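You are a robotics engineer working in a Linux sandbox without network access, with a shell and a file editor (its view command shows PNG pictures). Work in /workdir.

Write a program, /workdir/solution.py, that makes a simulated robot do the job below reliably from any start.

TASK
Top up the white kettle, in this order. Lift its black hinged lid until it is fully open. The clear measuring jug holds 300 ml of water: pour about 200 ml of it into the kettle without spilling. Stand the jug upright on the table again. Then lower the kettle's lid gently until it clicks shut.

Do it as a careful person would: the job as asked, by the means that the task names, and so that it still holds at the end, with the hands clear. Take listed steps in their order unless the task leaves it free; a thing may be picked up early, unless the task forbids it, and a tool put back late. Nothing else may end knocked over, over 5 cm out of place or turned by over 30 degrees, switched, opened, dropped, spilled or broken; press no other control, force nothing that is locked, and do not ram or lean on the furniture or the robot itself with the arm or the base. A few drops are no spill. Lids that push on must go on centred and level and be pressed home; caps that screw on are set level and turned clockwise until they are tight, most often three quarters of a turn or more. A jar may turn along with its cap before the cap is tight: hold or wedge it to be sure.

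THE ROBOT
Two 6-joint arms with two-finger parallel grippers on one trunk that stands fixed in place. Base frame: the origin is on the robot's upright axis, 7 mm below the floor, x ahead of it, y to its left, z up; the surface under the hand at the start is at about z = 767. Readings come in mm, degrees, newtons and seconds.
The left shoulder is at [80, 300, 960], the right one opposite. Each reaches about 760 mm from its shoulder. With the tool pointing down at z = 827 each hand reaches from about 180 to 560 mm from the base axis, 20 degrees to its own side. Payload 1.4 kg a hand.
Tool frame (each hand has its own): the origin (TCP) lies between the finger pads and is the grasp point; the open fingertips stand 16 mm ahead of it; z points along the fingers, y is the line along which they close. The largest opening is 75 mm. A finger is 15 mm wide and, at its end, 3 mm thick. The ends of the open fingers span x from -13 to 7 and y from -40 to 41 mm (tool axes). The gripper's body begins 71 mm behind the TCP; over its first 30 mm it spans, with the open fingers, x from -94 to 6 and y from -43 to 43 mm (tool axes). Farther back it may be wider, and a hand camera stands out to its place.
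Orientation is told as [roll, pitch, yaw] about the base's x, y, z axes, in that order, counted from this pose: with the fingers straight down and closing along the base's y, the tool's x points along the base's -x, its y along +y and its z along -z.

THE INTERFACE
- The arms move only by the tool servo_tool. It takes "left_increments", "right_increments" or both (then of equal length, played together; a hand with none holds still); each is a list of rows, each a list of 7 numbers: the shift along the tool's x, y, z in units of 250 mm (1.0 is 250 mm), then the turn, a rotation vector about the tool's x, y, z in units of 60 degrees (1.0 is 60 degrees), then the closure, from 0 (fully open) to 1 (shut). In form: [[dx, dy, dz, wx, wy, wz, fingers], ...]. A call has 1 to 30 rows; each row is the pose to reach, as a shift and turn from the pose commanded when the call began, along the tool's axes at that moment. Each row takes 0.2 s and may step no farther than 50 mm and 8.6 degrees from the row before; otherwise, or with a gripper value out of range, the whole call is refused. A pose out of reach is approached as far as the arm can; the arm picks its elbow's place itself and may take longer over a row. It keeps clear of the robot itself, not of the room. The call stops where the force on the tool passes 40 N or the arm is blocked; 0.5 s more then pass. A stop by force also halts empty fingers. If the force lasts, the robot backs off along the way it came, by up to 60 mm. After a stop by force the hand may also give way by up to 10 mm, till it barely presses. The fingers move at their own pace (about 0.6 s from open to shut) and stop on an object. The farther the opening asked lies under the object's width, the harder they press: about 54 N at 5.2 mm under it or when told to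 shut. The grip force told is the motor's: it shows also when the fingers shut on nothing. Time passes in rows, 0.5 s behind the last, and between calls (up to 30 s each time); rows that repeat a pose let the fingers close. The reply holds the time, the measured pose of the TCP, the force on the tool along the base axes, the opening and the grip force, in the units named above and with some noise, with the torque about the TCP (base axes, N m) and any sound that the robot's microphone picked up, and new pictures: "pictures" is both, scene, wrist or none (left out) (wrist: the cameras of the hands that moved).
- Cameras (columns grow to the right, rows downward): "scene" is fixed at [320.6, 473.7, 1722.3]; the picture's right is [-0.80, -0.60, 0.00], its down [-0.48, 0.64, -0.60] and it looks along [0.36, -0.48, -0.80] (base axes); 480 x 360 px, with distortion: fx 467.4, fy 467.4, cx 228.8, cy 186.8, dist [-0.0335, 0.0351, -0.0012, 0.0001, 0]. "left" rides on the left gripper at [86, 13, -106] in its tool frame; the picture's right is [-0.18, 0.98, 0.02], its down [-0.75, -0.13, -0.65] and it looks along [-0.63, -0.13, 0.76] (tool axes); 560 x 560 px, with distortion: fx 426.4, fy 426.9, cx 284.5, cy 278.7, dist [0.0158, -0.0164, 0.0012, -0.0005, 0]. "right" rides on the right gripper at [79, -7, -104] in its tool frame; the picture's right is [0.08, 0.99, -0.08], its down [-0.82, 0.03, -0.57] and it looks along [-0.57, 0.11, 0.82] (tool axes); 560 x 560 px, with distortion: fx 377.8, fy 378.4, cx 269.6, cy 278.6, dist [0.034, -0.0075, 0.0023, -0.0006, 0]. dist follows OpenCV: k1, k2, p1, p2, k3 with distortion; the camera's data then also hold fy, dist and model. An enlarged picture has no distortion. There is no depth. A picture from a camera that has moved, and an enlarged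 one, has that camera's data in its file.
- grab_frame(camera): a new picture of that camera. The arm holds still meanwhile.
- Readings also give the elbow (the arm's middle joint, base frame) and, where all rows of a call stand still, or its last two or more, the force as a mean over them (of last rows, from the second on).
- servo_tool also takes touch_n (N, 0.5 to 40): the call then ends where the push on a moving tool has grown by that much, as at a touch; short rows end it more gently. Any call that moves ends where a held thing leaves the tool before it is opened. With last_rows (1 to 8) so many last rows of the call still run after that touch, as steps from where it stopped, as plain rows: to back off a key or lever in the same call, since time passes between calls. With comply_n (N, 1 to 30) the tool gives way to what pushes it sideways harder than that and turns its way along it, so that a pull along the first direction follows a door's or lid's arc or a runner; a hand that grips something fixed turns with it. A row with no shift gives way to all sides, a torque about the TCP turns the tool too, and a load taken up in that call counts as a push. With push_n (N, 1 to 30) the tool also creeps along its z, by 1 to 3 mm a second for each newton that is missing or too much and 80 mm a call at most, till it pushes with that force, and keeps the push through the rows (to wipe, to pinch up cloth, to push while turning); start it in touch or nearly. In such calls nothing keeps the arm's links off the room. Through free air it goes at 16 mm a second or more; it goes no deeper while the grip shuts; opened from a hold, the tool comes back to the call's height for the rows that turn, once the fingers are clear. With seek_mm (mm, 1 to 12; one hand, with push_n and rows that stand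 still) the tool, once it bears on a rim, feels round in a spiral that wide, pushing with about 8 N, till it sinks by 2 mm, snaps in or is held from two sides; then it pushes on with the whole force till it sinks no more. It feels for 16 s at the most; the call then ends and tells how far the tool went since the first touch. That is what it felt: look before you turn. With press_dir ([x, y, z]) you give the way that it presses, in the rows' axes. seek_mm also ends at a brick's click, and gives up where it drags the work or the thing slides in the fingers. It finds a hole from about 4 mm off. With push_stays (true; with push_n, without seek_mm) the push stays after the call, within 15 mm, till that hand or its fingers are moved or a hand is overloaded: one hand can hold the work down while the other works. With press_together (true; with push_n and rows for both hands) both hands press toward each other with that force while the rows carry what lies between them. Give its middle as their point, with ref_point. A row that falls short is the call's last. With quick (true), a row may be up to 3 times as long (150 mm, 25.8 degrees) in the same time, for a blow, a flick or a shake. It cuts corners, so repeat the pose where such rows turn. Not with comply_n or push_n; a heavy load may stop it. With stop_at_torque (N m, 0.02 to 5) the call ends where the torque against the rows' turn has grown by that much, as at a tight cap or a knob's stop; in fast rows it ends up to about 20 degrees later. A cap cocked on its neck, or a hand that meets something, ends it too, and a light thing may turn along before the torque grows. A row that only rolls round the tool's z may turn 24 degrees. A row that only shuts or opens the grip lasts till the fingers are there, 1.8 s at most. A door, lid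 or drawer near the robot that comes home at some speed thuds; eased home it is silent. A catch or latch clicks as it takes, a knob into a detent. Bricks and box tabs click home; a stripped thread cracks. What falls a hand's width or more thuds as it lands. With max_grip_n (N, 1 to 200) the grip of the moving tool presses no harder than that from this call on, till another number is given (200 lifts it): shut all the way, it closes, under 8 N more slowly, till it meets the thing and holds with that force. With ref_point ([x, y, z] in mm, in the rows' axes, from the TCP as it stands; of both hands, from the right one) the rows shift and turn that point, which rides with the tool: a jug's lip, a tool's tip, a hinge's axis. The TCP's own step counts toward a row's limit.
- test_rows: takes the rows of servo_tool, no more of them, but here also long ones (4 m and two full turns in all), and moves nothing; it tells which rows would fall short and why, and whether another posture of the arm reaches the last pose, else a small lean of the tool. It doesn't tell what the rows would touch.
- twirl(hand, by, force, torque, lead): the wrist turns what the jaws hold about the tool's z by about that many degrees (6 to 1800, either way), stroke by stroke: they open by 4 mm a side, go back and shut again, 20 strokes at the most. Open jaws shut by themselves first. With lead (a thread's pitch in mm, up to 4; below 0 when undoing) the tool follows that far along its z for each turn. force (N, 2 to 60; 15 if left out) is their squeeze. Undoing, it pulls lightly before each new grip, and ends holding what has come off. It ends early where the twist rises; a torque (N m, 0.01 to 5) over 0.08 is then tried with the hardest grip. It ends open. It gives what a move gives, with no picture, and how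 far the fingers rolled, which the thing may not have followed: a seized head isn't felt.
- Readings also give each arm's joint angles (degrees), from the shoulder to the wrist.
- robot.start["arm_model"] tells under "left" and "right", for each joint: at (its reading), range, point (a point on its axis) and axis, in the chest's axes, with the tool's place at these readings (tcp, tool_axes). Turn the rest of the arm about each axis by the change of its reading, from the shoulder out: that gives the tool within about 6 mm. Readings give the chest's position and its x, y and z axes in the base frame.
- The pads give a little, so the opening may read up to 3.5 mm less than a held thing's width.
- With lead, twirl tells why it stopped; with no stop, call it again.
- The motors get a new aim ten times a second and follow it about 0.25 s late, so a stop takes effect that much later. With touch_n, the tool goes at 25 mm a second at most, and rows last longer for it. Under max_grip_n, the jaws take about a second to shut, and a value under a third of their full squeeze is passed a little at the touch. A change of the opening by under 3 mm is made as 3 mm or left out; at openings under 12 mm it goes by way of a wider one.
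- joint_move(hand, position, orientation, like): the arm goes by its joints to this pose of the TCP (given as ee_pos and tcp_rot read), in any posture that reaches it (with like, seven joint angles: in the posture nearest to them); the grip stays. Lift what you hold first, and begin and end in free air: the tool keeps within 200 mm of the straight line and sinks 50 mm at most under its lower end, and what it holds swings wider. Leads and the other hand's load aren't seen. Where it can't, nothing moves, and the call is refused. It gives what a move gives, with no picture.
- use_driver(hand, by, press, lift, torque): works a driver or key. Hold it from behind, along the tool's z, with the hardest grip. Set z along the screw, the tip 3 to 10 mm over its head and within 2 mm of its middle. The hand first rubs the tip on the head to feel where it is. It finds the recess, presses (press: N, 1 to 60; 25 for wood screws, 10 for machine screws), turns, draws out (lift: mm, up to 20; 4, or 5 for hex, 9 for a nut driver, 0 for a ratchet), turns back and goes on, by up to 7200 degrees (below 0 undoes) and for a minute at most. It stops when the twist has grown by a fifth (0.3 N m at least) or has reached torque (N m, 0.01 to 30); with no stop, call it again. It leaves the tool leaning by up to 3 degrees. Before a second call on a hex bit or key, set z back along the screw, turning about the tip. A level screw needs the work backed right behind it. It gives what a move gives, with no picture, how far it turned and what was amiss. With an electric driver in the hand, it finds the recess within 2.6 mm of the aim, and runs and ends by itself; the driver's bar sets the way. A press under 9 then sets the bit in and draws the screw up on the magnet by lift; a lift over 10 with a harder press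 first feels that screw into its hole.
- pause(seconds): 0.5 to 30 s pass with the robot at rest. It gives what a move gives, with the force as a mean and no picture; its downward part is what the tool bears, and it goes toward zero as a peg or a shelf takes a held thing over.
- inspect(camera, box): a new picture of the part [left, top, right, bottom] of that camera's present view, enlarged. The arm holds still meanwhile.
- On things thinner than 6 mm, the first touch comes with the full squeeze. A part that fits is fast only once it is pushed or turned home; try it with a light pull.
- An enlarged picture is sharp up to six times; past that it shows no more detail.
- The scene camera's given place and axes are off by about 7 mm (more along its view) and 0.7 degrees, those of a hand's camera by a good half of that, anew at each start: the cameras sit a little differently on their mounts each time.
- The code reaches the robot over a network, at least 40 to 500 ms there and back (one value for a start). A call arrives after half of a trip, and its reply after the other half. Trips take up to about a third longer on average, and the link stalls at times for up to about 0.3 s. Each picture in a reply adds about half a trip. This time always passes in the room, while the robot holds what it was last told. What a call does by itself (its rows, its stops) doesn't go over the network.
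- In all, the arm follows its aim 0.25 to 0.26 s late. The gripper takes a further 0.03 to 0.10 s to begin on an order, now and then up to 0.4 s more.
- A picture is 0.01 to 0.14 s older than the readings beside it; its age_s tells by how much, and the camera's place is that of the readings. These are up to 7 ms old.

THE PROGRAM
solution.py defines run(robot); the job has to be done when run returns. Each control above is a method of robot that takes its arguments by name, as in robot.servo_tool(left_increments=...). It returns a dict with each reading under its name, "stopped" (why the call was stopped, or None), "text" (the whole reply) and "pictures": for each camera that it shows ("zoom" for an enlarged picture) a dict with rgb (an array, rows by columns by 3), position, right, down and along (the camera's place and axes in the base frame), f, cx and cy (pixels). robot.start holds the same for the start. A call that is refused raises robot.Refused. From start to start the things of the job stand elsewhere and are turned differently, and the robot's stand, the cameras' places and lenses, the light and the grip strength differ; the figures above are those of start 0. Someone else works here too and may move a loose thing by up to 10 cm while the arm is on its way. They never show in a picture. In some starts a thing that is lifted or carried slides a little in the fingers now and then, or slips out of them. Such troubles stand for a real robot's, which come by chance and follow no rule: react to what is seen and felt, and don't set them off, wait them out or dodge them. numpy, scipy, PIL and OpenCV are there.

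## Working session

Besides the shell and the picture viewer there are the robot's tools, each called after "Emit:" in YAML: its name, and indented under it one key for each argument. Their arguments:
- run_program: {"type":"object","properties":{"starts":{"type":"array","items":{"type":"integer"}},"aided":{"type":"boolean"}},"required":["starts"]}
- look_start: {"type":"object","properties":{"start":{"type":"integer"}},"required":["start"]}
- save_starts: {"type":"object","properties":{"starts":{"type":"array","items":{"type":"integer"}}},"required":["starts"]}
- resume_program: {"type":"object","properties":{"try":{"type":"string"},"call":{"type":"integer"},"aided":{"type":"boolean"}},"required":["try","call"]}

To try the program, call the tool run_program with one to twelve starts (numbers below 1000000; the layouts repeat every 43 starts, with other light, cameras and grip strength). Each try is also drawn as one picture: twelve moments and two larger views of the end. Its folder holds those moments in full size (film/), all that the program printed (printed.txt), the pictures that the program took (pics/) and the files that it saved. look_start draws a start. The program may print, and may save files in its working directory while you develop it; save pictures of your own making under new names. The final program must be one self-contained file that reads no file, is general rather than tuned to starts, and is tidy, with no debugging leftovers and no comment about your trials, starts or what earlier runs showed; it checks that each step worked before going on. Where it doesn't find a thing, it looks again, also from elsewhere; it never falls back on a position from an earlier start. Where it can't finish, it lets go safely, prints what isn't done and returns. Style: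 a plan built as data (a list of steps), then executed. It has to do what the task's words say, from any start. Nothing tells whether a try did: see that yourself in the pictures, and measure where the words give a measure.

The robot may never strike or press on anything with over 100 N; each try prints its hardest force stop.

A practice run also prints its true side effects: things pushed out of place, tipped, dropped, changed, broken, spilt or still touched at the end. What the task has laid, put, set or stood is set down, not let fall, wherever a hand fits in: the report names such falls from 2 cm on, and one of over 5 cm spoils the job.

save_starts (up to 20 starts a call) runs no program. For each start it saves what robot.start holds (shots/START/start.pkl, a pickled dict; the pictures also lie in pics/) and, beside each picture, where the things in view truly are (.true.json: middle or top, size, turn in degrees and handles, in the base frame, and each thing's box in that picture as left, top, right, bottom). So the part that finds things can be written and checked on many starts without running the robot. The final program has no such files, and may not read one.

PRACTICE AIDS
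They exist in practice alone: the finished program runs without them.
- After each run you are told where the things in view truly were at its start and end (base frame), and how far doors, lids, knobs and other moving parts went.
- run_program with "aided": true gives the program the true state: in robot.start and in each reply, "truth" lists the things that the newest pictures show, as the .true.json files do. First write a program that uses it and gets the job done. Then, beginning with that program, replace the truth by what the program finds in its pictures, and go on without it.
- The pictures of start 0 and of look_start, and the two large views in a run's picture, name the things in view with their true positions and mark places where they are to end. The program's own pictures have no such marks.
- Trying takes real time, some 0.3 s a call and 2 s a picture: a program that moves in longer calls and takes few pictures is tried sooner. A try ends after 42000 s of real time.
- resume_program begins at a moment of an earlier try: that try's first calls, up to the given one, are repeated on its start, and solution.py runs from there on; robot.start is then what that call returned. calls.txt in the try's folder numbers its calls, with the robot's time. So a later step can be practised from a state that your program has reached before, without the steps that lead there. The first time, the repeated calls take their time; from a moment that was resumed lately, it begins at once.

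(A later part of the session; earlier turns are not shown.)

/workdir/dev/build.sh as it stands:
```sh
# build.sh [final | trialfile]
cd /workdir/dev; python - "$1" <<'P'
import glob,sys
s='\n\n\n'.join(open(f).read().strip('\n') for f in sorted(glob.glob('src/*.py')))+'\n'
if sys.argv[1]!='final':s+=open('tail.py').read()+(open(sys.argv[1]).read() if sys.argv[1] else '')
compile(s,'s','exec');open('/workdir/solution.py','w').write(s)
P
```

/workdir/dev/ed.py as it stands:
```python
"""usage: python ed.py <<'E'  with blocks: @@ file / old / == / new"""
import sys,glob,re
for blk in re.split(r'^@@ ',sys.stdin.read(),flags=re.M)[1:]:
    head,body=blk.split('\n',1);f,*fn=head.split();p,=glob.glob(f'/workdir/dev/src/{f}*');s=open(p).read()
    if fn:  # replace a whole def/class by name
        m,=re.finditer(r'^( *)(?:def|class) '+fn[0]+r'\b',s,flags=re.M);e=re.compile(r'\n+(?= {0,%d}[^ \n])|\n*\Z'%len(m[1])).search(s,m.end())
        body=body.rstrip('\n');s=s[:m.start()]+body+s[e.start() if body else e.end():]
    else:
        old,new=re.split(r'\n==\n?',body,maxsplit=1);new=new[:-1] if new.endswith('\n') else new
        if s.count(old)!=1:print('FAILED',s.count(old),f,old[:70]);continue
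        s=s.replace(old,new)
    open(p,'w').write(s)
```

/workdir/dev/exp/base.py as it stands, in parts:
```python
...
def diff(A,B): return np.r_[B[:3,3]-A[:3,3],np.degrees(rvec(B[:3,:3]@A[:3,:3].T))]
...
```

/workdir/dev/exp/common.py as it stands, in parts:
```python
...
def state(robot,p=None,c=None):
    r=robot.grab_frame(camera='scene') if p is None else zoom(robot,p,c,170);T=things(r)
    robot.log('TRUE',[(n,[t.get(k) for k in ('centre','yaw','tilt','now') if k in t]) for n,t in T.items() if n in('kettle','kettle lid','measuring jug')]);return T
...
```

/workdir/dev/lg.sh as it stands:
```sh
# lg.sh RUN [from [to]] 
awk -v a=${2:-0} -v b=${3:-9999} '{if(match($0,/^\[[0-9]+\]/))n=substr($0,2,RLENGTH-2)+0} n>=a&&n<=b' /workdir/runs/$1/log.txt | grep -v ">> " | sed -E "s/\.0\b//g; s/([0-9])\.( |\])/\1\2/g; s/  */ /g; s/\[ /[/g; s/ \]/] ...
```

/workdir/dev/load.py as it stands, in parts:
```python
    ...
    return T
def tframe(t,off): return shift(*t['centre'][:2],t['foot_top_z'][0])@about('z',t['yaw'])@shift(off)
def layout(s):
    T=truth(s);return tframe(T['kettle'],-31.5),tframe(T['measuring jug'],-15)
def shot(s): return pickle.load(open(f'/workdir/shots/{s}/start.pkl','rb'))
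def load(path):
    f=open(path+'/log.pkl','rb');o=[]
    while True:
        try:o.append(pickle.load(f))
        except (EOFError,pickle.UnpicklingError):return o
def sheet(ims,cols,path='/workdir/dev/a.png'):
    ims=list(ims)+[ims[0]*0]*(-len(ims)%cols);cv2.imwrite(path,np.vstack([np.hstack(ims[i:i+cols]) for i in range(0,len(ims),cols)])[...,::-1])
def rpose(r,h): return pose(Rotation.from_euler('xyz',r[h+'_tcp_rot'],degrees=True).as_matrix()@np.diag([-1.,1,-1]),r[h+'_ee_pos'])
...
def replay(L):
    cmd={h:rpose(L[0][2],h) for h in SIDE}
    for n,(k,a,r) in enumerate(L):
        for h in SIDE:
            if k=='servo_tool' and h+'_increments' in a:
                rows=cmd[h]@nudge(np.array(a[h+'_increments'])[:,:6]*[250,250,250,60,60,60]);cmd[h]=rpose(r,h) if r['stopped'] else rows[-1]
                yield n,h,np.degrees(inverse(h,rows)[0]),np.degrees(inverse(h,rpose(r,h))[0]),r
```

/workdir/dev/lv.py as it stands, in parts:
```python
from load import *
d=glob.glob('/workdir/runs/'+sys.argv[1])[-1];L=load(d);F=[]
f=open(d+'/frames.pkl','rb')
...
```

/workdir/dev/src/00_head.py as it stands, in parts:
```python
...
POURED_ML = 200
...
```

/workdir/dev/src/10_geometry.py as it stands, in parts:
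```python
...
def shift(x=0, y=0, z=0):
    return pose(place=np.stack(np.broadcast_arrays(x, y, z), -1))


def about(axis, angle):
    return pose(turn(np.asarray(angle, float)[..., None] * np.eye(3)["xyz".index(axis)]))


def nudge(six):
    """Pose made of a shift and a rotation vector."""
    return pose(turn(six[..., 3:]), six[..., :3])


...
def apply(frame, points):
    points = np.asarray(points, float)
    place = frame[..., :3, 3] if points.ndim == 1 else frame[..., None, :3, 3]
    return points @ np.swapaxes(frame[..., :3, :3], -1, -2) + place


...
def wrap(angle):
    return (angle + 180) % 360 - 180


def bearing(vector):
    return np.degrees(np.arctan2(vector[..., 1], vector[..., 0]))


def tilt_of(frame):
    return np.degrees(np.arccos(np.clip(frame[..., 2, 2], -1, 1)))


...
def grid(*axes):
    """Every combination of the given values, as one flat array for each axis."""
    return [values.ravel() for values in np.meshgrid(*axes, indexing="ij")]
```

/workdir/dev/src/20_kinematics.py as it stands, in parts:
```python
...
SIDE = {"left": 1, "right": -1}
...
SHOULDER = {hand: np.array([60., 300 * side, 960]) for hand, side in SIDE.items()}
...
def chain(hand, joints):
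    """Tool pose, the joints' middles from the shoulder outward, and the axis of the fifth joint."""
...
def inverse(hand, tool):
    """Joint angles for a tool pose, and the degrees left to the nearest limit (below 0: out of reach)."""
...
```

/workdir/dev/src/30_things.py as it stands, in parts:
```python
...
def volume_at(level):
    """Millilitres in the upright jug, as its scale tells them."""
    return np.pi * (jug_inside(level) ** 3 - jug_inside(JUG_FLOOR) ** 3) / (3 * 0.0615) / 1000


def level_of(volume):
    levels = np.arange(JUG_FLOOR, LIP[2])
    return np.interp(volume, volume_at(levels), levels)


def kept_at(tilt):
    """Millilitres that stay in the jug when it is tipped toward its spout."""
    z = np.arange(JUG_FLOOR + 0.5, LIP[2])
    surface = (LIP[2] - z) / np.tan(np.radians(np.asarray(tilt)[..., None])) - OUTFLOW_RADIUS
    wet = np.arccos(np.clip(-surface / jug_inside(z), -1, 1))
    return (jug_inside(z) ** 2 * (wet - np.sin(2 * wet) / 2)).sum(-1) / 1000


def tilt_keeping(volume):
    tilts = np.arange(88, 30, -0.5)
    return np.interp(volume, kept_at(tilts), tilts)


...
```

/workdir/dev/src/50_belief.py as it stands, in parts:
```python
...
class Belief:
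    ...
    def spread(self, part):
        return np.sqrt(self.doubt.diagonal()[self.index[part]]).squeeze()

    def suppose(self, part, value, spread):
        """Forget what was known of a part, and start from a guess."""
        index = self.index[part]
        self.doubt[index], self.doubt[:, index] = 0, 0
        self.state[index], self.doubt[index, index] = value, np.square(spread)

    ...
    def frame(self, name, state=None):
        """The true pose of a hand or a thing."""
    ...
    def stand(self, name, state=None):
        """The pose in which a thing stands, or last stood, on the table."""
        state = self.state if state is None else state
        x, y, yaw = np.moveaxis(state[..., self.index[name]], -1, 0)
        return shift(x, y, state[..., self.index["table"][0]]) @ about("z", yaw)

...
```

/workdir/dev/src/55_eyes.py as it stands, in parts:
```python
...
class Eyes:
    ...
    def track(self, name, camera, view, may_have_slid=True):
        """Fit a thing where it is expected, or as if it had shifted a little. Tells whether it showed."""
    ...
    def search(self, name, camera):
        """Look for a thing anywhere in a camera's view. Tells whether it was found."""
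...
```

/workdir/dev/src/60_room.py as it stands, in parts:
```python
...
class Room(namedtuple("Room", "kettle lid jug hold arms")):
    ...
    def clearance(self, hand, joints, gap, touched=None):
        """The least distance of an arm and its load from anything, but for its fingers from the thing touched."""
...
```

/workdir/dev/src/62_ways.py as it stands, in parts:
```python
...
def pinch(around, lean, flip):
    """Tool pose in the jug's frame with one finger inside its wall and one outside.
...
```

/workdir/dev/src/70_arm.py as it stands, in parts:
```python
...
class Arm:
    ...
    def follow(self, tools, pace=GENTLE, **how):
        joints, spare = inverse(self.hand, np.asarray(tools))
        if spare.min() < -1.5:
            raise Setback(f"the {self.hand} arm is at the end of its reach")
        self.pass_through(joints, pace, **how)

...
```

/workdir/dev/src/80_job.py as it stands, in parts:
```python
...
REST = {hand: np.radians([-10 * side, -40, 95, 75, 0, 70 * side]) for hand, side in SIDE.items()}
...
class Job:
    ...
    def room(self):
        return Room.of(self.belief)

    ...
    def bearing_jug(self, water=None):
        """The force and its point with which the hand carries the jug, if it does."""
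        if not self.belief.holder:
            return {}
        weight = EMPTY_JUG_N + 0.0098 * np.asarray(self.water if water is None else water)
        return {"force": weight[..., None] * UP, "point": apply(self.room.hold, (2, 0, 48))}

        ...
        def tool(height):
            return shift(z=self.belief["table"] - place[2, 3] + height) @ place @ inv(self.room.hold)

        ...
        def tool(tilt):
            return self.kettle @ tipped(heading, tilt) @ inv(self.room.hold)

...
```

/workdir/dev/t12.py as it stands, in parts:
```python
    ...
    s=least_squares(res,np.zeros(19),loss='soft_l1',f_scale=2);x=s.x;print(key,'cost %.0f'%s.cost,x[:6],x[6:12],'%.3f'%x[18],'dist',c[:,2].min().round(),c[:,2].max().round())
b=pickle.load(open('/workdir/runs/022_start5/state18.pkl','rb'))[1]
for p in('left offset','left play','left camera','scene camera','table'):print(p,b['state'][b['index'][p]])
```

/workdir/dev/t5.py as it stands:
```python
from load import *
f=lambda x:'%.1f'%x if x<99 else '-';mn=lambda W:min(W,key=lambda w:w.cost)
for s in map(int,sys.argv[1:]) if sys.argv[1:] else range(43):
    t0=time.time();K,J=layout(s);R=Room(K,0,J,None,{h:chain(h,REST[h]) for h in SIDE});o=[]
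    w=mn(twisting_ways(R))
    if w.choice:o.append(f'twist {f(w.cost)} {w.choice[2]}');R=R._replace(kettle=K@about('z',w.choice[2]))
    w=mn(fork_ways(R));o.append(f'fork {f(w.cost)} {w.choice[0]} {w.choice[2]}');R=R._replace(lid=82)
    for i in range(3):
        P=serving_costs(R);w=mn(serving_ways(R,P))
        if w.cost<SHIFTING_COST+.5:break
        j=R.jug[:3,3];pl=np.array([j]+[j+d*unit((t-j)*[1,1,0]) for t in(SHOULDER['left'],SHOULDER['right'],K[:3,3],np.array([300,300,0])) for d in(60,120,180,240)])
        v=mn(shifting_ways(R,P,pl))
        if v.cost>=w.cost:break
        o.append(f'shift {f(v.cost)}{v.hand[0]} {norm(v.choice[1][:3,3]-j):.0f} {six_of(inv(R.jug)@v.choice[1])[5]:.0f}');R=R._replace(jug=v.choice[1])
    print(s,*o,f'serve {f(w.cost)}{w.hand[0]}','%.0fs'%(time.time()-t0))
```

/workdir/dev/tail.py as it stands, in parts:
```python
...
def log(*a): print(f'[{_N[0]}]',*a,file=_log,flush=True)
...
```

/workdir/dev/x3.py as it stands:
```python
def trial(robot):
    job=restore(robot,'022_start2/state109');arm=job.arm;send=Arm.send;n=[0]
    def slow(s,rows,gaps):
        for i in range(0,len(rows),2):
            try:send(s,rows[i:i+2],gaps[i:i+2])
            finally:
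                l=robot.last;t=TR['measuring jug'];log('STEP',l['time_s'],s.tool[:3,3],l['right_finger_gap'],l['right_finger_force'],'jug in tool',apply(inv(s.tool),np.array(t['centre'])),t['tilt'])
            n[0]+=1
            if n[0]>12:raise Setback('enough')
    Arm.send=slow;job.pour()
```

```bash
cd /workdir/dev && cat > t11.py <<'E'
from load import *
print(kept_at(np.arange(70,78)))
import re
for run,n in [('022_start10',70),('022_start2',70),('022_start3',75),('022_start3',128),('022_start4',54),('022_start5',71),('027_start2',58),('027_start2',109),('027_start4',83),('027_start5',61)]:
    L=load('/workdir/runs/'+run);k,a,r=L[n];h=list(a)[0].split('_')[0]
    T={t['name']:t for t in r['truth']};j=T['measuring jug']
    if run=='022_start10':print(j)
    ln=[l for l in open(f'/workdir/runs/{run}/log.txt') if l.startswith(f'[{n}]')][0]
    print(run,len(a[h+'_increments']),len(L[n+1][1][h+'_increments']),'dt %.1f %.1f'%(r['time_s']-L[n-1][2]['time_s'],L[n+1][2]['time_s']-r['time_s']),ln[ln.index('miss'):].strip(),j['foot_top_z'])
E
python t11.py
```

```text
[147.  131.4 116.4 102.1  88.5  75.5  63.3  51.8]
{'name': 'measuring jug', 'centre': [534.0, -88.0, 1039.0], 'size': [173.0, 120.0, 145.0], 'yaw': -41.0, 'tilt': 72, 'foot_top_z': [933.0, 1145.0], 'handles': [[548.0, -100.0, 1118.0]]}
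022_start10 20 11 dt 4.6 2.9 miss [-1.  -0.8 -3.7] [ 0.1  0.4 -0.1  0.7 -0.7  0.1] gap 4.6 TILT 71.4 72 [933.0, 1145.0]
022_start2 20 11 dt 4.6 2.7 miss [-1.5  0.1 -3.7] [ 0.   0.1  0.5 -0.2  0.2  0.2] gap 6.0 TILT 72.0 72 [946.0, 1158.0]
022_start3 20 11 dt 4.7 2.9 miss [ 0.1  1.8 -7.4] [0.1 0.4 0.4 0.2 0.3 0.4] gap 7.2 TILT 71.9 72 [934.0, 1145.0]
022_start3 17 11 dt 4.1 2.8 miss [ 0.8  2.8 -3.4] [ 0.2  0.4 -0.1  0.1  0.5  0.5] gap 6.9 TILT 72.1 72 [936.0, 1146.0]
022_start4 21 11 dt 5.0 3.1 miss [-1.  -1.3 -4.6] [ 0.1  0.2  0.2  0.5 -0.9 -0.1] gap 6.3 TILT 71.8 72 [925.0, 1158.0]
022_start5 21 12 dt 4.8 3.0 miss [ 0.3 -3.6 -5.6] [-0.1  0.6 -0.3  0.5 -1.1 -0.9] gap 8.4 TILT 71.7 71 [920.0, 1132.0]
027_start2 22 12 dt 4.9 3.0 miss [ -3.7   3.2 -11.9] [-0.1  0.8  0.4  1.3  1.2  0.4] gap 6.1 TILT 74.0 73 [923.0, 1144.0]
027_start2 18 12 dt 4.2 3.0 miss [-0.5  0.4 -4.5] [ 0.   0.4  0.1  0.2  0.  -0.2] gap 7.5 TILT 74.9 74 [945.0, 1152.0]
027_start4 22 12 dt 5.2 3.3 miss [-0. -1. -4.] [ 0.1  0.2  0.2  0.1 -0.6 -0.5] gap 11.2 TILT 73.9 74 [940.0, 1149.0]
027_start5 22 12 dt 5.1 3.0 miss [ 0.7 -3.1 -4.5] [-0.1  0.7 -0.8  0.7 -1.  -0.8] gap 8.4 TILT 73.6 73 [918.0, 1127.0]
```

```bash
cd /workdir/dev && cat > t12.py <<'E'
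from load import *
for d in sorted(glob.glob('/workdir/runs/02[0-27-9]*')+glob.glob('/workdir/runs/0[3-9]*')):
    L=load(d);J=None;prev=None
    for n,(k,a,r) in enumerate(L):
        T={t['name']:t for t in r.get('truth',[])}
        if k=='servo_tool' and 'measuring jug' in T:
            h=list(a)[0].split('_')[0];j=T['measuring jug'];cl=a[h+'_increments'][-1][6]
            if cl==1 and prev and prev[0]<1 and r[h+'_finger_gap']<14:
                j2={t['name']:t for t in L[n+1][2].get('truth',[])}['measuring jug']
                j0=prev[1];A=tframe(j0,-15);tc=apply(inv(A),r[h+'_ee_pos']);A=A@about('z',bearing(tc))
                f=lambda j:(np.round(apply(inv(A),tframe(j,-15)[:3,3])[:2]),wrap(j['yaw']-j0['yaw']),j['tilt'])
                z=inv(A)[:3,:3]@rpose(r,h)[:3,2]
                print(d[14:],n,'az %.0f lean %.0f'%(bearing(tc),np.degrees(np.arctan2(z[1],-z[2]))),'gap',r[h+'_finger_gap'],L[n+1][2][h+'_finger_gap'],*f(j),'|',*f(j2))
            prev=cl,j
E
python t12.py
```

```text
020_start19 24 az 35 lean -32 gap 3.6 3.6 [-1. -4.] 4.0 1 | [ -7. -13.] 4.0 4
020_start19 69 az 37 lean -33 gap 3.9 3.9 [-2. -3.] 2.0 2 | [-10. -12.] 2.0 4
020_start19 116 az 33 lean -34 gap 3.9 3.6 [-0. -4.] 4.0 1 | [ -6. -15.] 5.0 3
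020_start19 160 az 39 lean -33 gap 3.9 3.9 [-1. -1.] 2.0 1 | [ -8. -12.] 2.0 4
020_start40 27 az 51 lean -30 gap 5.3 5.3 [ 2. -2.] 3.0 1 | [ -2. -12.] 3.0 3
020_start40 70 az 52 lean -29 gap 4.9 4.9 [1. 0.] 0.0 1 | [-0. -9.] 1.0 3
020_start40 114 az 53 lean -29 gap 4.6 4.6 [ 1. -1.] 1.0 1 | [ -2. -10.] 1.0 3
020_start40 159 az 51 lean -29 gap 4.9 4.9 [ 0. -2.] 1.0 1 | [ -3. -11.] 2.0 3
021_start2 44 az 68 lean 17 gap 4.5 4.5 [-1.  5.] -4.0 0 | [1. 3.] -3.0 0
021_start2 66 az 26 lean -46 gap 6.2 6.2 [-3. -7.] 6.0 1 | [-1. -7.] 6.0 1
021_start2 116 az 27 lean -48 gap 6.4 6.2 [-2. -7.] 6.0 1 | [-0. -7.] 6.0 1
021_start3 29 az 55 lean 45 gap 7.2 7.2 [5. 1.] -3.0 1 | [7. 1.] -3.0 1
021_start3 55 az 17 lean -46 gap 7.2 7.2 [ 3. -7.] 6.0 1 | [ 2. -6.] 7.0 1
021_start4 26 az -56 lean -57 gap 6.3 6.3 [  1. -11.] 11.0 2 | [  3. -10.] 11.0 1
021_start4 54 az -57 lean -57 gap 6.6 6.3 [  1. -12.] 12.0 2 | [  4. -12.] 12.0 2
021_start5 66 az -57 lean -57 gap 9.0 9.0 [ 5. -3.] 4.0 2 | [ 9. -2.] 4.0 0
021_start5 94 az -56 lean -57 gap 9.9 9.9 [2. 0.] 0.0 2 | [5. 1.] 0.0 1
021_start5 124 az -58 lean -56 gap 8.1 8.1 [ 4. -6.] 6.0 1 | [ 6. -5.] 6.0 1
021_start5 154 az -72 lean -57 gap 8.1 8.1 [ 2. -6.] 6.0 1 | [ 4. -4.] 6.0 0
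022_start10 32 az -139 lean 14 gap 4.6 4.6 [ 2. -3.] 3.0 1 | [ 2. -2.] 3.0 1
022_start10 55 az -42 lean 29 gap 4.9 4.9 [ 1. -2.] 1.0 1 | [-0.  1.] 1.0 1
022_start11 67 az 46 lean -13 gap 5.0 5.0 [-2.  0.] -1.0 0 | [-1.  1.] 0.0 0
022_start2 30 az 66 lean 16 gap 4.9 4.9 [0. 3.] -3.0 0 | [-1.  3.] -3.0 0
022_start2 53 az 27 lean -47 gap 6.2 6.1 [-3. -8.] 6.0 1 | [-1. -9.] 6.0 1
022_start2 106 az 30 lean -48 gap 6.2 6.2 [-3. -4.] 4.0 1 | [-2. -2.] 4.0 0
022_start3 30 az 55 lean 45 gap 6.9 6.9 [4. 3.] -4.0 2 | [5. 4.] -4.0 2
022_start3 58 az 18 lean -46 gap 7.2 7.2 [ 3. -9.] 9.0 1 | [ 1. -8.] 9.0 1
022_start3 111 az 18 lean -47 gap 6.9 6.9 [ 5. -7.] 8.0 0 | [ 3. -8.] 8.0 1
022_start4 39 az -56 lean -57 gap 6.3 6.3 [ -1. -11.] 11.0 2 | [ 1. -9.] 11.0 1
022_start5 54 az -57 lean -57 gap 8.7 8.7 [ 7. -4.] 6.0 1 | [ 9. -4.] 6.0 0
022_start5 109 az -56 lean -56 gap 8.7 8.4 [ 3. -6.] 5.0 2 | [ 7. -4.] 5.0 1
027_start2 42 az -130 lean -56 gap 6.2 6.2 [ 0. -7.] 5.0 1 | [ 2. -8.] 5.0 1
027_start2 95 az -130 lean -56 gap 8.1 7.9 [-1. -2.] 1.0 0 | [ 0. -1.] 1.0 0
027_start4 37 az -55 lean -58 gap 8.4 5.9 [-0. -5.] 4.0 1 | [  3. -16.] 10.0 6
027_start4 68 az -52 lean -57 gap 11.2 11.2 [3. 1.] 0.0 1 | [3. 2.] 0.0 1
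027_start5 43 az -56 lean -56 gap 9.9 9.9 [ 6. -1.] 3.0 1 | [ 7. -1.] 3.0 1
```

```bash
cd /workdir/dev && python ed.py <<'E'
@@ 30
OUTFLOW_RADIUS = 61.3  # a little short of the lip, for the water stands that much higher while it runs
==
OUTFLOW_RADIUS = 65.4  # a little short of the lip, for the water stands that much higher while it runs
RUNS_OUT = 0.865  # the share of the water above the lip that leaves during one pour
@@ 30
    part = np.clip((points - start) @ way / (way @ way), 0, 1)
==
    part = np.clip((points - start) @ way / (way @ way + 1e-9), 0, 1)
@@ 50
        self.holder, self.hold = None, np.eye(4)
==
        self.holder, self.hold, self.found = None, np.eye(4), set()
@@ 50
        self.suppose("hold", 0, [4, 4, 2, 2.5, 2.5, 5])
==
        self.suppose("hold", 0, [3.5, 3.5, 2, 2.5, 2.5, 7])
@@ 50
            return self.frame(self.holder, state) @ self.hold @ nudge(state[..., self.index["hold"]])
==
            pivot = shift(*inv(self.hold)[:3, 3])  # the jug swivels where it is pinched
            return self.frame(self.holder, state) @ self.hold @ pivot @ nudge(state[..., self.index["hold"]]) @ inv(pivot)
@@ 55
            if score > 48 and self.track(name, camera, view):
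==
            if score > 48 and self.track(name, camera, view):
                belief.found.add(name)
@@ 60
class Room(namedtuple("Room", "kettle lid jug hold arms")):
==
class Room(namedtuple("Room", "kettle lid jug hold arms known")):
@@ 60
belief.stand("jug"), hold, arms)
==
belief.stand("jug"), hold, arms, len(belief.found) == 2)
@@ 60
(kettle, jug, 165)]
==
(kettle, jug, 165)] if self.known else []
@@ 80
        return max(self.belief.spread(name)[2] for name in ("kettle", "jug")) < 6
==
        return self.room.known
@@ 80
        dry, last = tilt_keeping(self.water) - 11, tilt_keeping(self.water_at_first - POURED_ML)
==
        due = POURED_ML - (self.water_at_first - self.water)
        dry, last = tilt_keeping(self.water) - 9.5, tilt_keeping(self.water - due / RUNS_OUT)
@@ 80
        self.arm.follow(tool(tilts), (9, 2.5), wait=2, **self.bearing_jug(np.minimum(kept_at(tilts), self.water)))
        self.belief.suppose("level", level_of(min(kept_at(tilt_of(self.belief.frame("jug"))), self.water)), 3)
==
        self.arm.follow(tool(tilts), (9, 2.5), **self.bearing_jug(np.minimum(kept_at(tilts - 5), self.water)))
        self.belief.suppose("level", level_of(self.water - due), 3)
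        short = np.clip(last - tilt_of(self.belief.frame("jug")), -2, 2)
        self.arm.follow(tool(last + short), wait=0.4, **self.bearing_jug())
E
sed -i 's/None,{h:chain(h,REST\[h\]) for h in SIDE})/None,{h:chain(h,REST[h]) for h in SIDE},True)/' t5.py; python -c "
from load import *
print(kept_at(np.array([71.8,73.8,72.1,74.9])),tilt_keeping(285),tilt_keeping(285-200/RUNS_OUT))"; (python t5.py $(seq 0 21) > o1.txt & python t5.py $(seq 22 42) > o2.txt; wait; cat o1.txt o2.txt)
```

```text
[86.6 61.7 82.7 49.4] 60.223109368358976 74.4997661556423
0 fork 1.4 30 25 shift 11.3r 240 60 serve 1.4l 0s
1 twist 4.2 40 fork 0.4 15 45 shift 4.8r 180 100 serve 0.6l 4s
2 fork 0.3 -15 35 serve 1.7l 0s
3 fork 0.4 20 35 shift 3.9r 60 -100 serve 0.6l 2s
4 fork 0.3 20 45 serve 1.5l 0s
5 fork 1.9 40 45 serve 1.1l 0s
6 twist 5.1 -80 fork 0.5 -35 45 shift 3.8r 60 120 serve 0.2l 2s
7 twist 6.1 -100 fork 0.7 -40 45 serve -l 1s
8 fork 0.8 -35 35 shift 3.7r 0 -80 serve 0.8r 2s
9 twist 4.8 -60 fork 0.7 -40 45 shift 7.2r 60 20 serve 1.0r 2s
10 fork 0.2 -20 45 shift 3.0r 0 -80 serve 0.1r 2s
11 fork 0.1 15 45 serve 0.8r 0s
12 fork 0.1 15 45 shift 3.6r 60 40 serve 0.6l 2s
13 fork 0.4 30 45 shift 10.6r 240 -20 serve 0.8l 1s
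14 fork 0.7 40 45 shift 3.5r 60 20 serve 0.6l 2s
15 twist 5.2 -60 fork 1.0 -40 35 serve 2.8r 1s
16 twist 5.3 -80 fork 0.7 -40 45 serve 0.9r 1s
17 fork 2.3 -55 45 shift 4.0r 60 0 serve 1.2l 2s
18 fork 1.3 -45 35 shift 5.5r 0 60 serve 2.7r 2s
19 fork 0.1 -15 45 serve 0.1r 0s
20 fork 0.8 -35 35 shift 3.2r 0 60 serve 0.4l 2s
21 fork 0.1 15 45 serve -l 1s
22 fork 0.3 -25 45 shift 3.3r 0 -100 serve 0.3r 2s
23 fork 0.4 -15 35 serve 1.3r 0s
24 twist 7.6 -80 fork 2.0 -55 45 shift 4.8r 120 100 serve 1.1l 2s
25 fork 0.1 -15 45 serve 0.1r 0s
26 fork 0.8 40 45 shift 4.6r 60 -40 serve 1.6l 2s
27 fork 0.2 -20 45 serve 0.2r 0s
28 twist 4.5 40 fork 0.7 35 45 serve 1.2l 3s
29 fork 0.1 10 45 shift 4.2r 60 80 serve 0.7l 1s
30 fork 1.3 -45 35 shift 3.7r 0 100 serve 0.7r 2s
31 fork 0.1 -15 45 serve 1.0l 0s
32 fork 0.3 15 35 serve 0.3r 0s
33 fork 0.1 -15 45 serve 0.8l 0s
34 twist 6.5 100 fork 0.7 40 45 serve 0.7l 1s
35 twist 5.7 80 fork 1.0 40 35 shift 3.3r 0 -80 serve 0.4r 2s
36 fork 0.4 -30 45 serve 2.7r 0s
37 twist 3.9 -40 fork 0.4 -30 45 shift 3.8r 120 60 serve 0.2l 3s
38 fork 0.1 15 45 shift 8.2r 180 -0 serve 0.2l 1s
39 fork 1.1 -15 25 shift 4.5r 120 80 serve 0.9l 1s
40 fork 0.1 -15 45 serve 0.0r 0s
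41 twist 5.7 -100 fork 0.7 -40 45 shift 4.0r 180 -100 serve 0.7l 3s
42 fork 0.2 -20 45 serve 1.5l 0s
```

```bash
cd /workdir/dev && bash build.sh && python - <<'E'
from load import *
ims=[]
for s in (7,21,0,13,38,9,50):
    K,J=layout(s);print(s,K[:3,3],'%.0f'%bearing(K[:3,0]),J[:3,3],'%.0f'%bearing(J[:3,0]),[('%.0f'%norm((J[:3,3]-SHOULDER[h])[:2]),'az %.0f'%bearing(apply(inv(J),SHOULDER[h]))) for h in SIDE])
    if s in(7,21):ims.append(shot(s)['pictures']['scene']['rgb'])
sheet(ims,2)
E
```

```text
7 [624.5 300.6 751. ] -177 [753.4 -82.2 751. ] 33 [('792', 'az 118'), ('727', 'az 164')]
21 [447.5 169.8 763. ] -78 [716.7   0.9 763. ] 61 [('722', 'az 95'), ('722', 'az 144')]
0 [695.3 214.7 767. ] -32 [736. -85. 767.] -86 [('778', 'az -124'), ('709', 'az -76')]
13 [574.5 255.  750. ] -80 [739.8 -78.4 750. ] 117 [('778', 'az 34'), ('715', 'az 81')]
38 [463.  240.7 765. ] -18 [ 746.1 -125.7  765. ] 102 [('807', 'az 46'), ('708', 'az 92')]
9 [591.2 164.9 762. ] 130 [724.3 -79.2 762. ] -99 [('765', 'az -111'), ('700', 'az -63')]
50 [624.5 300.6 751. ] -177 [753.4 -82.2 751. ] 33 [('792', 'az 118'), ('727', 'az 164')]
```

View /workdir/dev/a.png

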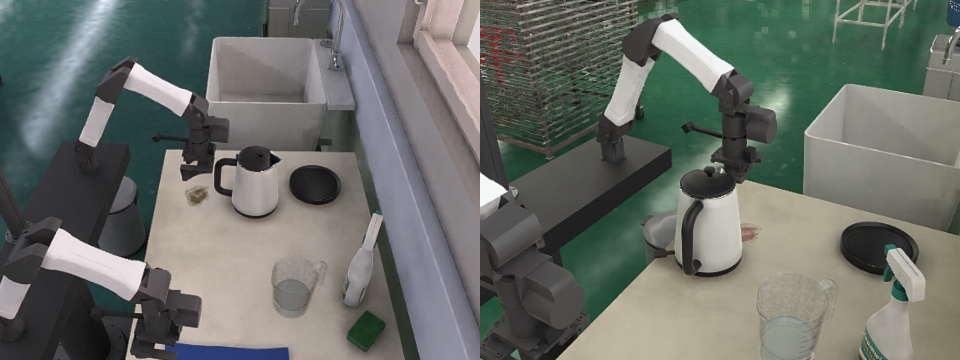

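Emit:
run_program:
  starts: [11,1,6,0,13,38]
  aided: true

```text
start 11: the program ran to its end; ended at 228 s after 118 calls; force stops 0; side effects: none; picture: runs/028_start11/film.png
truly, at the start (base frame, mm): kettle lid middle [431.0, -111.0, 963.0], turned to -0.0 degrees (shut 0.0, open 82.0); measuring jug middle [281.0, -465.0, 837.0], turned 50.0 degrees; kettle middle [454.0, -96.0, 862.0], turned 35.0 degrees; kettle switch middle [529.0, -161.0, 786.0], turned to -0.0 degrees (shut 0.0, open 14.0); spray bottle middle [523.0, -560.0, 897.0], turned -142.0 degrees; spray bottle trigger middle [551.0, -538.0, 986.0], turned to -0.0 degrees (shut 0.0, open 20.0); kettle base middle [662.0, -180.0, 776.0], turned -105.0 degrees
truly, at the end (base frame, mm): kettle lid middle [431.0, -111.0, 963.0], turned to -0.0 degrees (shut 0.0, open 82.0); measuring jug middle [289.0, -478.0, 837.0], turned 45.0 degrees; kettle middle [455.0, -96.0, 862.0], turned 35.0 degrees; spray bottle trigger middle [551.0, -538.0, 986.0], turned to -0.0 degrees (shut 0.0, open 20.0)
truly, parts that move: kettle lid turns from 0 (shut) to 82 (open) degrees: -0 at the start, -0 to 82 on the way, -0 at the end; kettle switch turns from 0 (shut) to 14 (open) degrees: -0 at the start, -0 to -0 on the way, 0 at the end; spray bottle trigger turns from 0 (shut) to 20 (open) degrees: -0 at the start, -0 to -0 on the way, -0 at the end
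Done: poured 183 of 294 ml.

start 1: the program ran to its end; ended at 354 s after 169 calls; force stops 0; side effects: none; picture: runs/028_start1/film.png
truly, at the start (base frame, mm): kettle lid middle [449.0, 235.0, 953.0], turned to -0.0 degrees (shut 0.0, open 82.0); measuring jug middle [598.0, -104.0, 827.0], turned -127.0 degrees; kettle middle [431.0, 214.0, 853.0], turned -129.0 degrees; tea table top top [750.0, -453.0, 755.0], turned 6.0 degrees; kettle switch middle [341.0, 256.0, 777.0], turned to -0.0 degrees (shut 0.0, open 14.0); microfibre cloth middle [647.0, -425.0, 758.0], its own corners [[465.0, -273.0, 758.0], [497.0, -595.0, 760.0], [819.0, -570.0, 758.0], [787.0, -248.0, 758.0]], 100% lying open; kettle base middle [750.0, 382.0, 766.0], turned -27.0 degrees
truly, at the end (base frame, mm): kettle lid middle [446.0, 229.0, 953.0], turned to -0.0 degrees (shut 0.0, open 82.0); measuring jug middle [476.0, 4.0, 827.0], turned -26.0 degrees; kettle middle [429.0, 208.0, 853.0], turned -128.0 degrees; tea table top top [750.0, -453.0, 755.0], turned 6.0 degrees; kettle switch middle [338.0, 247.0, 777.0], turned to 0.0 degrees (shut 0.0, open 14.0)
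truly, parts that move: kettle lid turns from 0 (shut) to 82 (open) degrees: -0 at the start, -0 to 82 on the way, -0 at the end; kettle switch turns from 0 (shut) to 14 (open) degrees: -0 at the start, -0 to -0 on the way, 0 at the end; spray bottle trigger turns from 0 (shut) to 20 (open) degrees: -0 at the start, -0 to -0 on the way, -0 at the end
Done: poured 181 of 283 ml.

start 6: the program ran to its end; ended at 354 s after 178 calls; force stops 0; side effects: none; picture: runs/028_start6/film.png
truly, at the start (base frame, mm): kettle lid middle [587.0, 157.0, 967.0], turned to -0.0 degrees (shut 0.0, open 82.0); measuring jug middle [566.0, -72.0, 840.0], turned 85.0 degrees; kettle middle [567.0, 176.0, 866.0], turned 139.0 degrees; tea table top top [794.0, -430.0, 768.0], turned 6.0 degrees; kettle switch middle [612.0, 265.0, 790.0], turned to -0.0 degrees (shut 0.0, open 14.0); microfibre cloth middle [691.0, -401.0, 771.0], its own corners [[510.0, -249.0, 772.0], [541.0, -571.0, 773.0], [863.0, -547.0, 771.0], [832.0, -225.0, 771.0]], 100% lying open
truly, at the end (base frame, mm): kettle lid middle [591.0, 165.0, 967.0], turned to -0.0 degrees (shut 0.0, open 82.0); measuring jug middle [516.0, -52.0, 840.0], turned -156.0 degrees; kettle middle [570.0, 183.0, 866.0], turned 139.0 degrees; tea table top top [794.0, -430.0, 768.0], turned 6.0 degrees
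truly, parts that move: kettle lid turns from 0 (shut) to 82 (open) degrees: -0 at the start, -0 to 82 on the way, -0 at the end; kettle switch turns from 0 (shut) to 14 (open) degrees: -0 at the start, -0 to -0 on the way, 0 at the end; spray bottle trigger turns from 0 (shut) to 20 (open) degrees: -0 at the start, -0 to -0 on the way, -0 at the end
Done: poured 216 of 285 ml.

start 0: the program ran to its end; ended at 359 s after 155 calls; force stops 0; side effects: none; picture: runs/028_start0/film.png
truly, at the start (base frame, mm): kettle lid middle [698.0, 213.0, 965.0], turned to -0.0 degrees (shut 0.0, open 82.0); measuring jug middle [737.0, -100.0, 839.0], turned -86.0 degrees; kettle middle [722.0, 198.0, 865.0], turned -32.0 degrees; tea table top top [693.0, -575.0, 767.0], turned -4.0 degrees; microfibre cloth middle [596.0, -529.0, 770.0], its own corners [[444.0, -347.0, 770.0], [418.0, -670.0, 772.0], [739.0, -703.0, 770.0], [766.0, -380.0, 770.0]], 100% lying open; kettle switch middle [691.0, 103.0, 789.0], turned to -0.0 degrees (shut 0.0, open 14.0)
truly, at the end (base frame, mm): kettle lid middle [699.0, 213.0, 965.0], turned to -0.0 degrees (shut 0.0, open 82.0); measuring jug middle [555.0, 25.0, 839.0], turned -16.0 degrees; kettle middle [722.0, 198.0, 865.0], turned -32.0 degrees; tea table top top [693.0, -575.0, 767.0], turned -4.0 degrees
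truly, parts that move: kettle lid turns from 0 (shut) to 82 (open) degrees: -0 at the start, -0 to 82 on the way, -0 at the end; kettle switch turns from 0 (shut) to 14 (open) degrees: -0 at the start, -0 to -0 on the way, 0 at the end; spray bottle trigger turns from 0 (shut) to 20 (open) degrees: -0 at the start, -0 to -0 on the way, -0 at the end
pour, and stand the jug: no arm reaches the jug
Done: poured 199 of 296 ml.

start 13: the program ran to its end; ended at 284 s after 139 calls; force stops 0; side effects: none; picture: runs/028_start13/film.png
truly, at the start (base frame, mm): kettle lid middle [576.0, 252.0, 949.0], turned to -0.0 degrees (shut 0.0, open 82.0); measuring jug middle [733.0, -65.0, 823.0], turned 117.0 degrees; kettle middle [580.0, 224.0, 848.0], turned -80.0 degrees; tea table top top [764.0, -416.0, 750.0], turned 7.0 degrees; kettle switch middle [489.0, 183.0, 772.0], turned to -0.0 degrees (shut 0.0, open 14.0); microfibre cloth middle [661.0, -389.0, 753.0], its own corners [[477.0, -240.0, 754.0], [513.0, -562.0, 755.0], [835.0, -532.0, 753.0], [798.0, -211.0, 753.0]], 100% lying open
truly, at the end (base frame, mm): kettle lid middle [575.0, 251.0, 949.0], turned to -0.0 degrees (shut 0.0, open 82.0); measuring jug middle [534.0, 51.0, 823.0], turned 98.0 degrees; kettle middle [580.0, 223.0, 848.0], turned -80.0 degrees
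truly, parts that move: kettle lid turns from 0 (shut) to 82 (open) degrees: -0 at the start, -0 to 82 on the way, -0 at the end; kettle switch turns from 0 (shut) to 14 (open) degrees: -0 at the start, -0 to -0 on the way, 0 at the end; spray bottle trigger turns from 0 (shut) to 20 (open) degrees: -0 at the start, -0 to -0 on the way, -0 at the end
Done: poured 182 of 307 ml.

start 38: the program ran to its end; ended at 325 s after 143 calls; force stops 0; side effects: none; picture: runs/028_start38/film.png
truly, at the start (base frame, mm): kettle lid middle [467.0, 240.0, 964.0], turned to -0.0 degrees (shut 0.0, open 82.0); measuring jug middle [743.0, -111.0, 838.0], turned 102.0 degrees; kettle middle [493.0, 231.0, 863.0], turned -18.0 degrees; microfibre cloth middle [609.0, -485.0, 768.0], its own corners [[446.0, -314.0, 769.0], [440.0, -637.0, 770.0], [763.0, -649.0, 768.0], [769.0, -326.0, 768.0]], 100% lying open; kettle switch middle [486.0, 132.0, 787.0], turned to -0.0 degrees (shut 0.0, open 14.0)
truly, at the end (base frame, mm): kettle lid middle [467.0, 240.0, 964.0], turned to -0.0 degrees (shut 0.0, open 82.0); measuring jug middle [599.0, -18.0, 838.0], turned 104.0 degrees; kettle middle [493.0, 231.0, 863.0], turned -18.0 degrees
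truly, parts that move: kettle lid turns from 0 (shut) to 82 (open) degrees: -0 at the start, -0 to 82 on the way, -0 at the end; kettle switch turns from 0 (shut) to 14 (open) degrees: -0 at the start, -0 to -0 on the way, 0 at the end; spray bottle trigger turns from 0 (shut) to 20 (open) degrees: -0 at the start, -0 to -0 on the way, -0 at the end
Done: poured 211 of 291 ml.
```

```bash
cd /workdir/dev && cat > t11.py <<'E'
from load import *
import re
for d in sorted(sum([glob.glob('/workdir/runs/'+g) for g in sys.argv[1:]],[])):
    T=open(d+'/log.txt').read().split('\n')
    lv=lambda l:float(l.split()[-1]) if re.search('see jug .* ok',l) and 'tilt' not in l else None
    for i,l in enumerate(T):
        if '<< pour' in l and '!!' not in T[i-1]:
            v0=[lv(x) for x in T[:i] if lv(x)][-1];v1=[lv(x) for x in T[i:] if lv(x)][:2]
            ts=[x[x.index('TILT')+5:] for x in T[i-3:i-1]];sc=[x.split()[3][0]+x.split()[4][0]+x.split()[5].split('/')[1] for x in T[i-14:i] if 'see jug' in x][-2:]
            n=int(re.match(r'\[(\d+)',l)[1]);L=load(d);tm=[L[k][2]['time_s'] for k in range(n-3,n+1)];rows=[len(list(L[k][1].values())[0]) for k in range(n-2,n+1)]
            print(d[14:],'%.0f ->'%volume_at(v0),volume_at(np.array(v1)).round(),ts,sc,rows,np.diff(tm)-.2*np.array(rows))
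E
python t11.py '028*'; W=140 bash lg.sh 028_start0 | grep -E "WAY|!!|<<"
```

```text
028_start0 296 -> [96. 97.] ['73.1 73', '73.9 73'] ['lo35', 'so41'] [13, 5, 11] [0.9 0.9 0.9]
028_start1 283 -> [101. 102.] ['72.3 70', '74.9 73'] ['lo13', 'so54'] [12, 5, 12] [0.7 0.8 0.8]
028_start11 294 -> [111. 111.] ['73.2 73', '73.4 73'] ['ro22', 'so40'] [13, 5, 12] [0.6 0.7 0.6]
028_start13 307 -> [123. 125.] ['70.3 70', '73.0 73'] ['lo30', 'so58'] [12, 6, 12] [0.6 0.6 0.7]
028_start38 291 -> [80. 80.] ['73.4 73', '74.5 74'] ['lo31', 'so37'] [13, 5, 12] [0.8 0.8 0.8]
028_start6 284 -> [68. 68.] ['73.9 74', '75.2 75'] ['lo30', 'so53'] [12, 5, 12] [0.8 0.7 0.8]
2 << raise_arms cpu0 k [695 215 767] -32 m [736 -85 767] -86 lid 0 tab 762
6 << find_things cpu5 k [695 215 767] -32 m [736 -85 767] -86 lid 0 tab 765.2
6 WAY the K 2 None []
6 << turn_K cpu0 k [695 215 767] -32 m [736 -85 767] -86 lid 0 tab 765.2
6 WAY the lid 1.4 left [30, -1, 25]
23 << lift_lid cpu4 k [695 215 767] -32 m [736 -85 767] -86 lid 82 tab 768.6
28 !! bring_jug Setback('no arm reaches the jug')
28 << bring_jug cpu0 k [695 215 767] -32 m [736 -85 767] -86 lid 82 tab 768.9
36 << find_things cpu5 k [695 215 767] -32 m [736 -85 767] -86 lid 82 tab 768.9
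36 << recover cpu6 k [695 215 767] -32 m [736 -85 767] -86 lid 82 tab 768.9
41 WAY the jug 14.5 right [[(-145, 65, -1)], array([537., 30., -26])]
77 << bring_jug cpu7 k [695 215 767] -32 m [539 31 767] -25 lid 82 tab 769.2
77 WAY the jug 1.6 left [[(55, 45, -1)]]
91 << take_jug cpu2 k [695 215 767] -32 m [540 27 803] -21 1 lid 82 tab 769.4
91 WAY the kettle's mouth .6 left [-80]
105 << pour cpu3 k [695 215 767] -32 m [730 375 888] 67 35 lid 82 tab 769
106 WAY the table 1 left [array([544., 29., -16])]
116 << stand_jug cpu2 k [695 215 767] -32 m [541 29 767] -16 lid 82 tab 769
119 WAY the lid 1.7 left [35, -1, 25]
131 << lower_lid cpu2 k [695 215 767] -32 m [541 29 767] -16 lid 2.9 tab 769.4
134 WAY the knob 1 left [10, 30]
151 << press_lid cpu2 k [695 215 767] -32 m [541 29 767] -16 lid 0 tab 769.4
154 << turn_kettle_back cpu0 k [695 215 767] -32 m [541 29 767] -16 lid 0 tab 769.5
```

```bash
cd /workdir/dev && cat > t13.py <<'E'
from load import *
import re
from scipy.optimize import least_squares
D=[]
for d in sorted(sum([glob.glob('/workdir/runs/'+g) for g in sys.argv[1:]],[])):
    T=open(d+'/log.txt').read().split('\n');L=None
    lv=lambda l:float(l.split()[-1]) if re.search('see jug .* ok',l) and 'tilt' not in l else None
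    for i,l in enumerate(T):
        if '<< pour' in l and '!!' not in T[i-1]:
            v0=[lv(x) for x in T[:i] if lv(x)][-1];nx=([k for k in range(i,len(T)) if '>> pour' in T[k]]+[len(T)])[0];v1=[lv(x) for x in T[i:nx] if lv(x)]
            if not v1:continue
            L=L or load(d);j=max(k for k in range(i) if '>> pour' in T[k]);M=[(int(re.match(r'\[(\d+)',x)[1]),*map(float,x[x.index('TILT')+5:].split())) for x in T[j:i] if 'TILT' in x]
            ts,es,tr=[],[],[]
            for (n0,e0,t0),(n,e1,t1) in zip(M,M[1:]):
                rows=np.array(list(L[n][1].values())[0]);a=norm(rows[:,3:6],axis=1);a=np.r_[0,a/max(a[-1],1e-9)];te=L[n][2]['time_s']
                ts+=list(te-.5+.25-.2*np.arange(len(a))[::-1]);es+=list(e0+a*(e1-e0));c=lambda e,t:np.clip(e,t-.4,t+.4);tr+=list(c(e0,t0)+a*(c(e1,t1)-c(e0,t0)))
            t=np.arange(ts[-1]-14,ts[-1],.05)[:275];D.append((d[14:],volume_at(v0),volume_at(v1[-1]),np.interp(t,ts,es),np.interp(t,ts,tr)))
pickle.dump(D,open('pours.pkl','wb'))
V0=np.array([d[1] for d in D]);V1=np.array([d[2] for d in D]);tl=np.arange(30,88,.5)
def sim(x,c,p):
    global OUTFLOW_RADIUS
    OUTFLOW_RADIUS=x[0];E=np.interp(np.array([d[c] for d in D]),tl,kept_at(tl));V=V0.copy()
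    for e in E.T:V=V-.05*x[1]*(np.maximum(V-e,0)/100)**p
    return V-V1
for c in(4,3):
  for p in(1,1.5,2,2.5):
    r=least_squares(sim,[68,80],args=(c,p),loss='soft_l1',f_scale=6);print(c,p,r.x,'%.1f'%r.fun.std(),r.fun.round().astype(int) if p==1.5 else '')
E
python t13.py '022*' '027*' '028*'
```

```text
4 1 [68.  56.9] 8.5 
4 1.5 [68. 72.] 9.5 [  8   0  -6   6   6   4 -20  11   3   0  -5  -1 -15 -20   5   9]
4 2 [68.  98.3] 10.3 
4 2.5 [ 68.  144.3] 10.9 
3 1 [68.  54.2] 10.2 
3 1.5 [68.  67.2] 11.0 [ 13   2  -4   7   8   2 -24   7   5   0  -7 -17 -12 -17   6  11]
3 2 [68.  89.2] 11.7 
3 2.5 [ 68.  126.7] 12.2 
```

```bash
cd /workdir/dev && sed -i 's/    global OUTFLOW_RADIUS//; s/    OUTFLOW_RADIUS=x\[0\]/    kept_at.__globals__["OUTFLOW_RADIUS"]=x[0]/' t13.py && echo "print([d[0][-7:] for d in D])" >> t13.py && python t13.py '022*' '027*' '028*'; for s in 11 13 38 6; do grep -h "WAY the kettle's" ../runs/028_start$s/log.txt; grep -B3 "<< pour" ../runs/028_start$s/log.txt | sed -n 2p | cut -c1-140; done
```

```text
4 1 [65.8 54.2] 8.4 
4 1.5 [68.3 45.9] 8.8 [  8   0  -7  -2   4   2 -18   6   4   1  -4   0 -12 -18   8  13]
4 2 [70.2 38.8] 9.3 
4 2.5 [71.5 34.4] 9.8 
3 1 [65.7 52.2] 10.2 
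3 1.5 [69.  40.5] 10.1 [ 12   2  -5  -3   6   1 -21   2   7   2  -4 -14  -9 -15  10  16]
3 2 [71.7 30.9] 10.2 
3 2.5 [73.5 25.1] 10.6 
['start10', '_start2', '_start3', '_start3', '_start4', '_start5', '_start2', '_start2', '_start4', '_start5', '_start0', '_start1', 'start11', 'start13', 'start38', '_start6']
[56] WAY the kettle's mouth 0.6 right [-80]
[69] r t134 [ 357. -123. 1006.] miss [-0.3 -2.5 -3.2] [-0.   0.1 -0.1  0.5 -1.3 -0.3] gap 6.1 TILT 73.4 73
[74] WAY the kettle's mouth 0.6 left [-80]
[89] l t182 [ 604.  339. 1089.] miss [  0.8   1.1 -10.8] [ 0.   0.7  0.3  0.5  0.3 -0.4] gap 5.7 TILT 73.0 73
[79] WAY the kettle's mouth 0.1 left [-70]
[93] l t211 [ 389.  295. 1023.] miss [-3.5  0.7 -5.8] [ 0.1  0.1  0.8  0.2 -0.7 -0. ] gap 5.5 TILT 74.5 74
[96] WAY the kettle's mouth 0.1 left [50]
[110] l t221 [ 582.   72. 1099.] miss [-1.5 -0.5 -2. ] [ 0.1  0.   0.3 -0.1 -0.6 -0.3] gap 7.0 TILT 75.2 75/workdir/dev/t13.py:23: RuntimeWarning: overflow encountered in power
  for e in E.T:V=V-.05*x[1]*(np.maximum(V-e,0)/100)**p
/workdir/dev/t13.py:23: RuntimeWarning: overflow encountered in square
  for e in E.T:V=V-.05*x[1]*(np.maximum(V-e,0)/100)**p
```

```bash
cd /workdir/dev && sed -i 's/RUNS_OUT = 0.865/RUNS_OUT = 0.855/' src/30_things.py && cat > t14.py <<'E'
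from load import *
for s in (7,21,0,13):
    K,J=layout(s);R=Room(K,82,J,None,{h:chain(h,REST[h]) for h in SIDE},True)
    A,Ln,F=grid(np.arange(-180,180,5),[45,58,65,70,75],[1,-1]);P=pinch(A,Ln,F)
    for h in SIDE:
        q,sp=inverse(h,shift(z=[0,42])@J@P[:,None]);cl=R.clearance(h,q,40,'jug').min(1)
        for ln in (58,65,75):
          for f in (1,-1):
            m=np.where((Ln==ln)&(F==f)&(cl>3)&(abs(A)>35),sp.min(1),-99);i=m.argmax()
            if m[i]>-1:print(s,h,A[i],ln,f,sp[i],'%.0f'%cl[i],np.degrees(q[i,0]).round(),'ok az',A[m>1])
E
python t14.py
```

```text
7 right -130 75 1 [20.2 18.4] 23 [ 18.  66.  54. -13. -23.  10.] ok az [-155 -150 -145 -140 -135 -130 -125 -120 -115 -110 -105 -100]
7 right 95 75 -1 [20.2 18.4] 21 [ 18.  66.  54. -14.  18.  -8.] ok az [ 70  75  80  85  90  95 100 105 110 115 120]
21 right -150 65 1 [ 9.7 -0.4] 27 [ 24.  71.  33.  12. -19.  13.] ok az []
21 right 80 65 -1 [ 9.7 -0.5] 27 [ 25.  71.  33.  13.  22. -14.] ok az []
21 right -150 75 1 [21.2 19.2] 23 [ 25.  63.  56. -13. -22.   9.] ok az [-175 -170 -165 -160 -155 -150 -145 -140 -135 -130 -125 -120]
21 right 75 75 -1 [21.2 19.2] 23 [ 25.  63.  56. -13.  19.  -8.] ok az [ 45  50  55  60  65  70  75  80  85  90  95 100 105]
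0 right -140 65 -1 [15.8 11.6] 27 [ 18.  65.  45.   7.  22. -14.] ok az [-160 -155 -150 -145 -140 -135 -130 -125]
0 right -40 75 1 [13.6  9.3] 23 [ 25.  69.  41.   9. -57.  28.] ok az [-40]
0 right -145 75 -1 [24.8 22.9] 23 [ 18.  59.  63. -16.  19.  -8.] ok az [-180 -175 -170 -165 -160 -155 -150 -145 -140 -135 -130 -125 -120 -115]
13 right 145 65 1 [14.5 10.8] 27 [ 18.  68.  43.   6. -22.  14.] ok az [130 135 140 145 150 155 160]
13 right 150 75 1 [23.7 22.2] 23 [ 17.  62.  61. -17. -19.   8.] ok az [-180  120  125  130  135  140  145  150  155  160  165  170  175]
13 right 40 75 -1 [16.2 13.6] 23 [ 12.  68.  46.   0.  52. -23.] ok az [40 45]
```

```bash
cd /workdir/dev && python ed.py <<'E'
@@ 62
    depth = np.minimum(50 / (back - front), 48)
==
    depth = np.clip(50 / (back - front), 18, 48)
@@ 62
[-15, 0, 15, 30, 45, 58, 65]
==
[-15, 0, 15, 30, 45, 58, 65, 70, 75]
E
python t5.py 0 7 9 13 21 38; bash build.sh
```

```text
0 fork 1.4 30 25 shift 11.3r 240 60 serve 1.4l 1s
7 twist 6.1 -100 fork 0.7 -40 45 shift 12.3r 240 -40 shift 3.0l 0 -60 serve 0.2l 4s
9 twist 4.8 -60 fork 0.7 -40 45 shift 7.2r 60 20 serve 1.0r 2s
13 fork 0.4 30 45 shift 10.6r 240 -20 serve 0.8l 1s
21 fork 0.1 15 45 shift 9.6r 180 -20 serve 0.8l 1s
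38 fork 0.1 15 45 shift 8.2r 180 -0 serve 0.2l 1s
```

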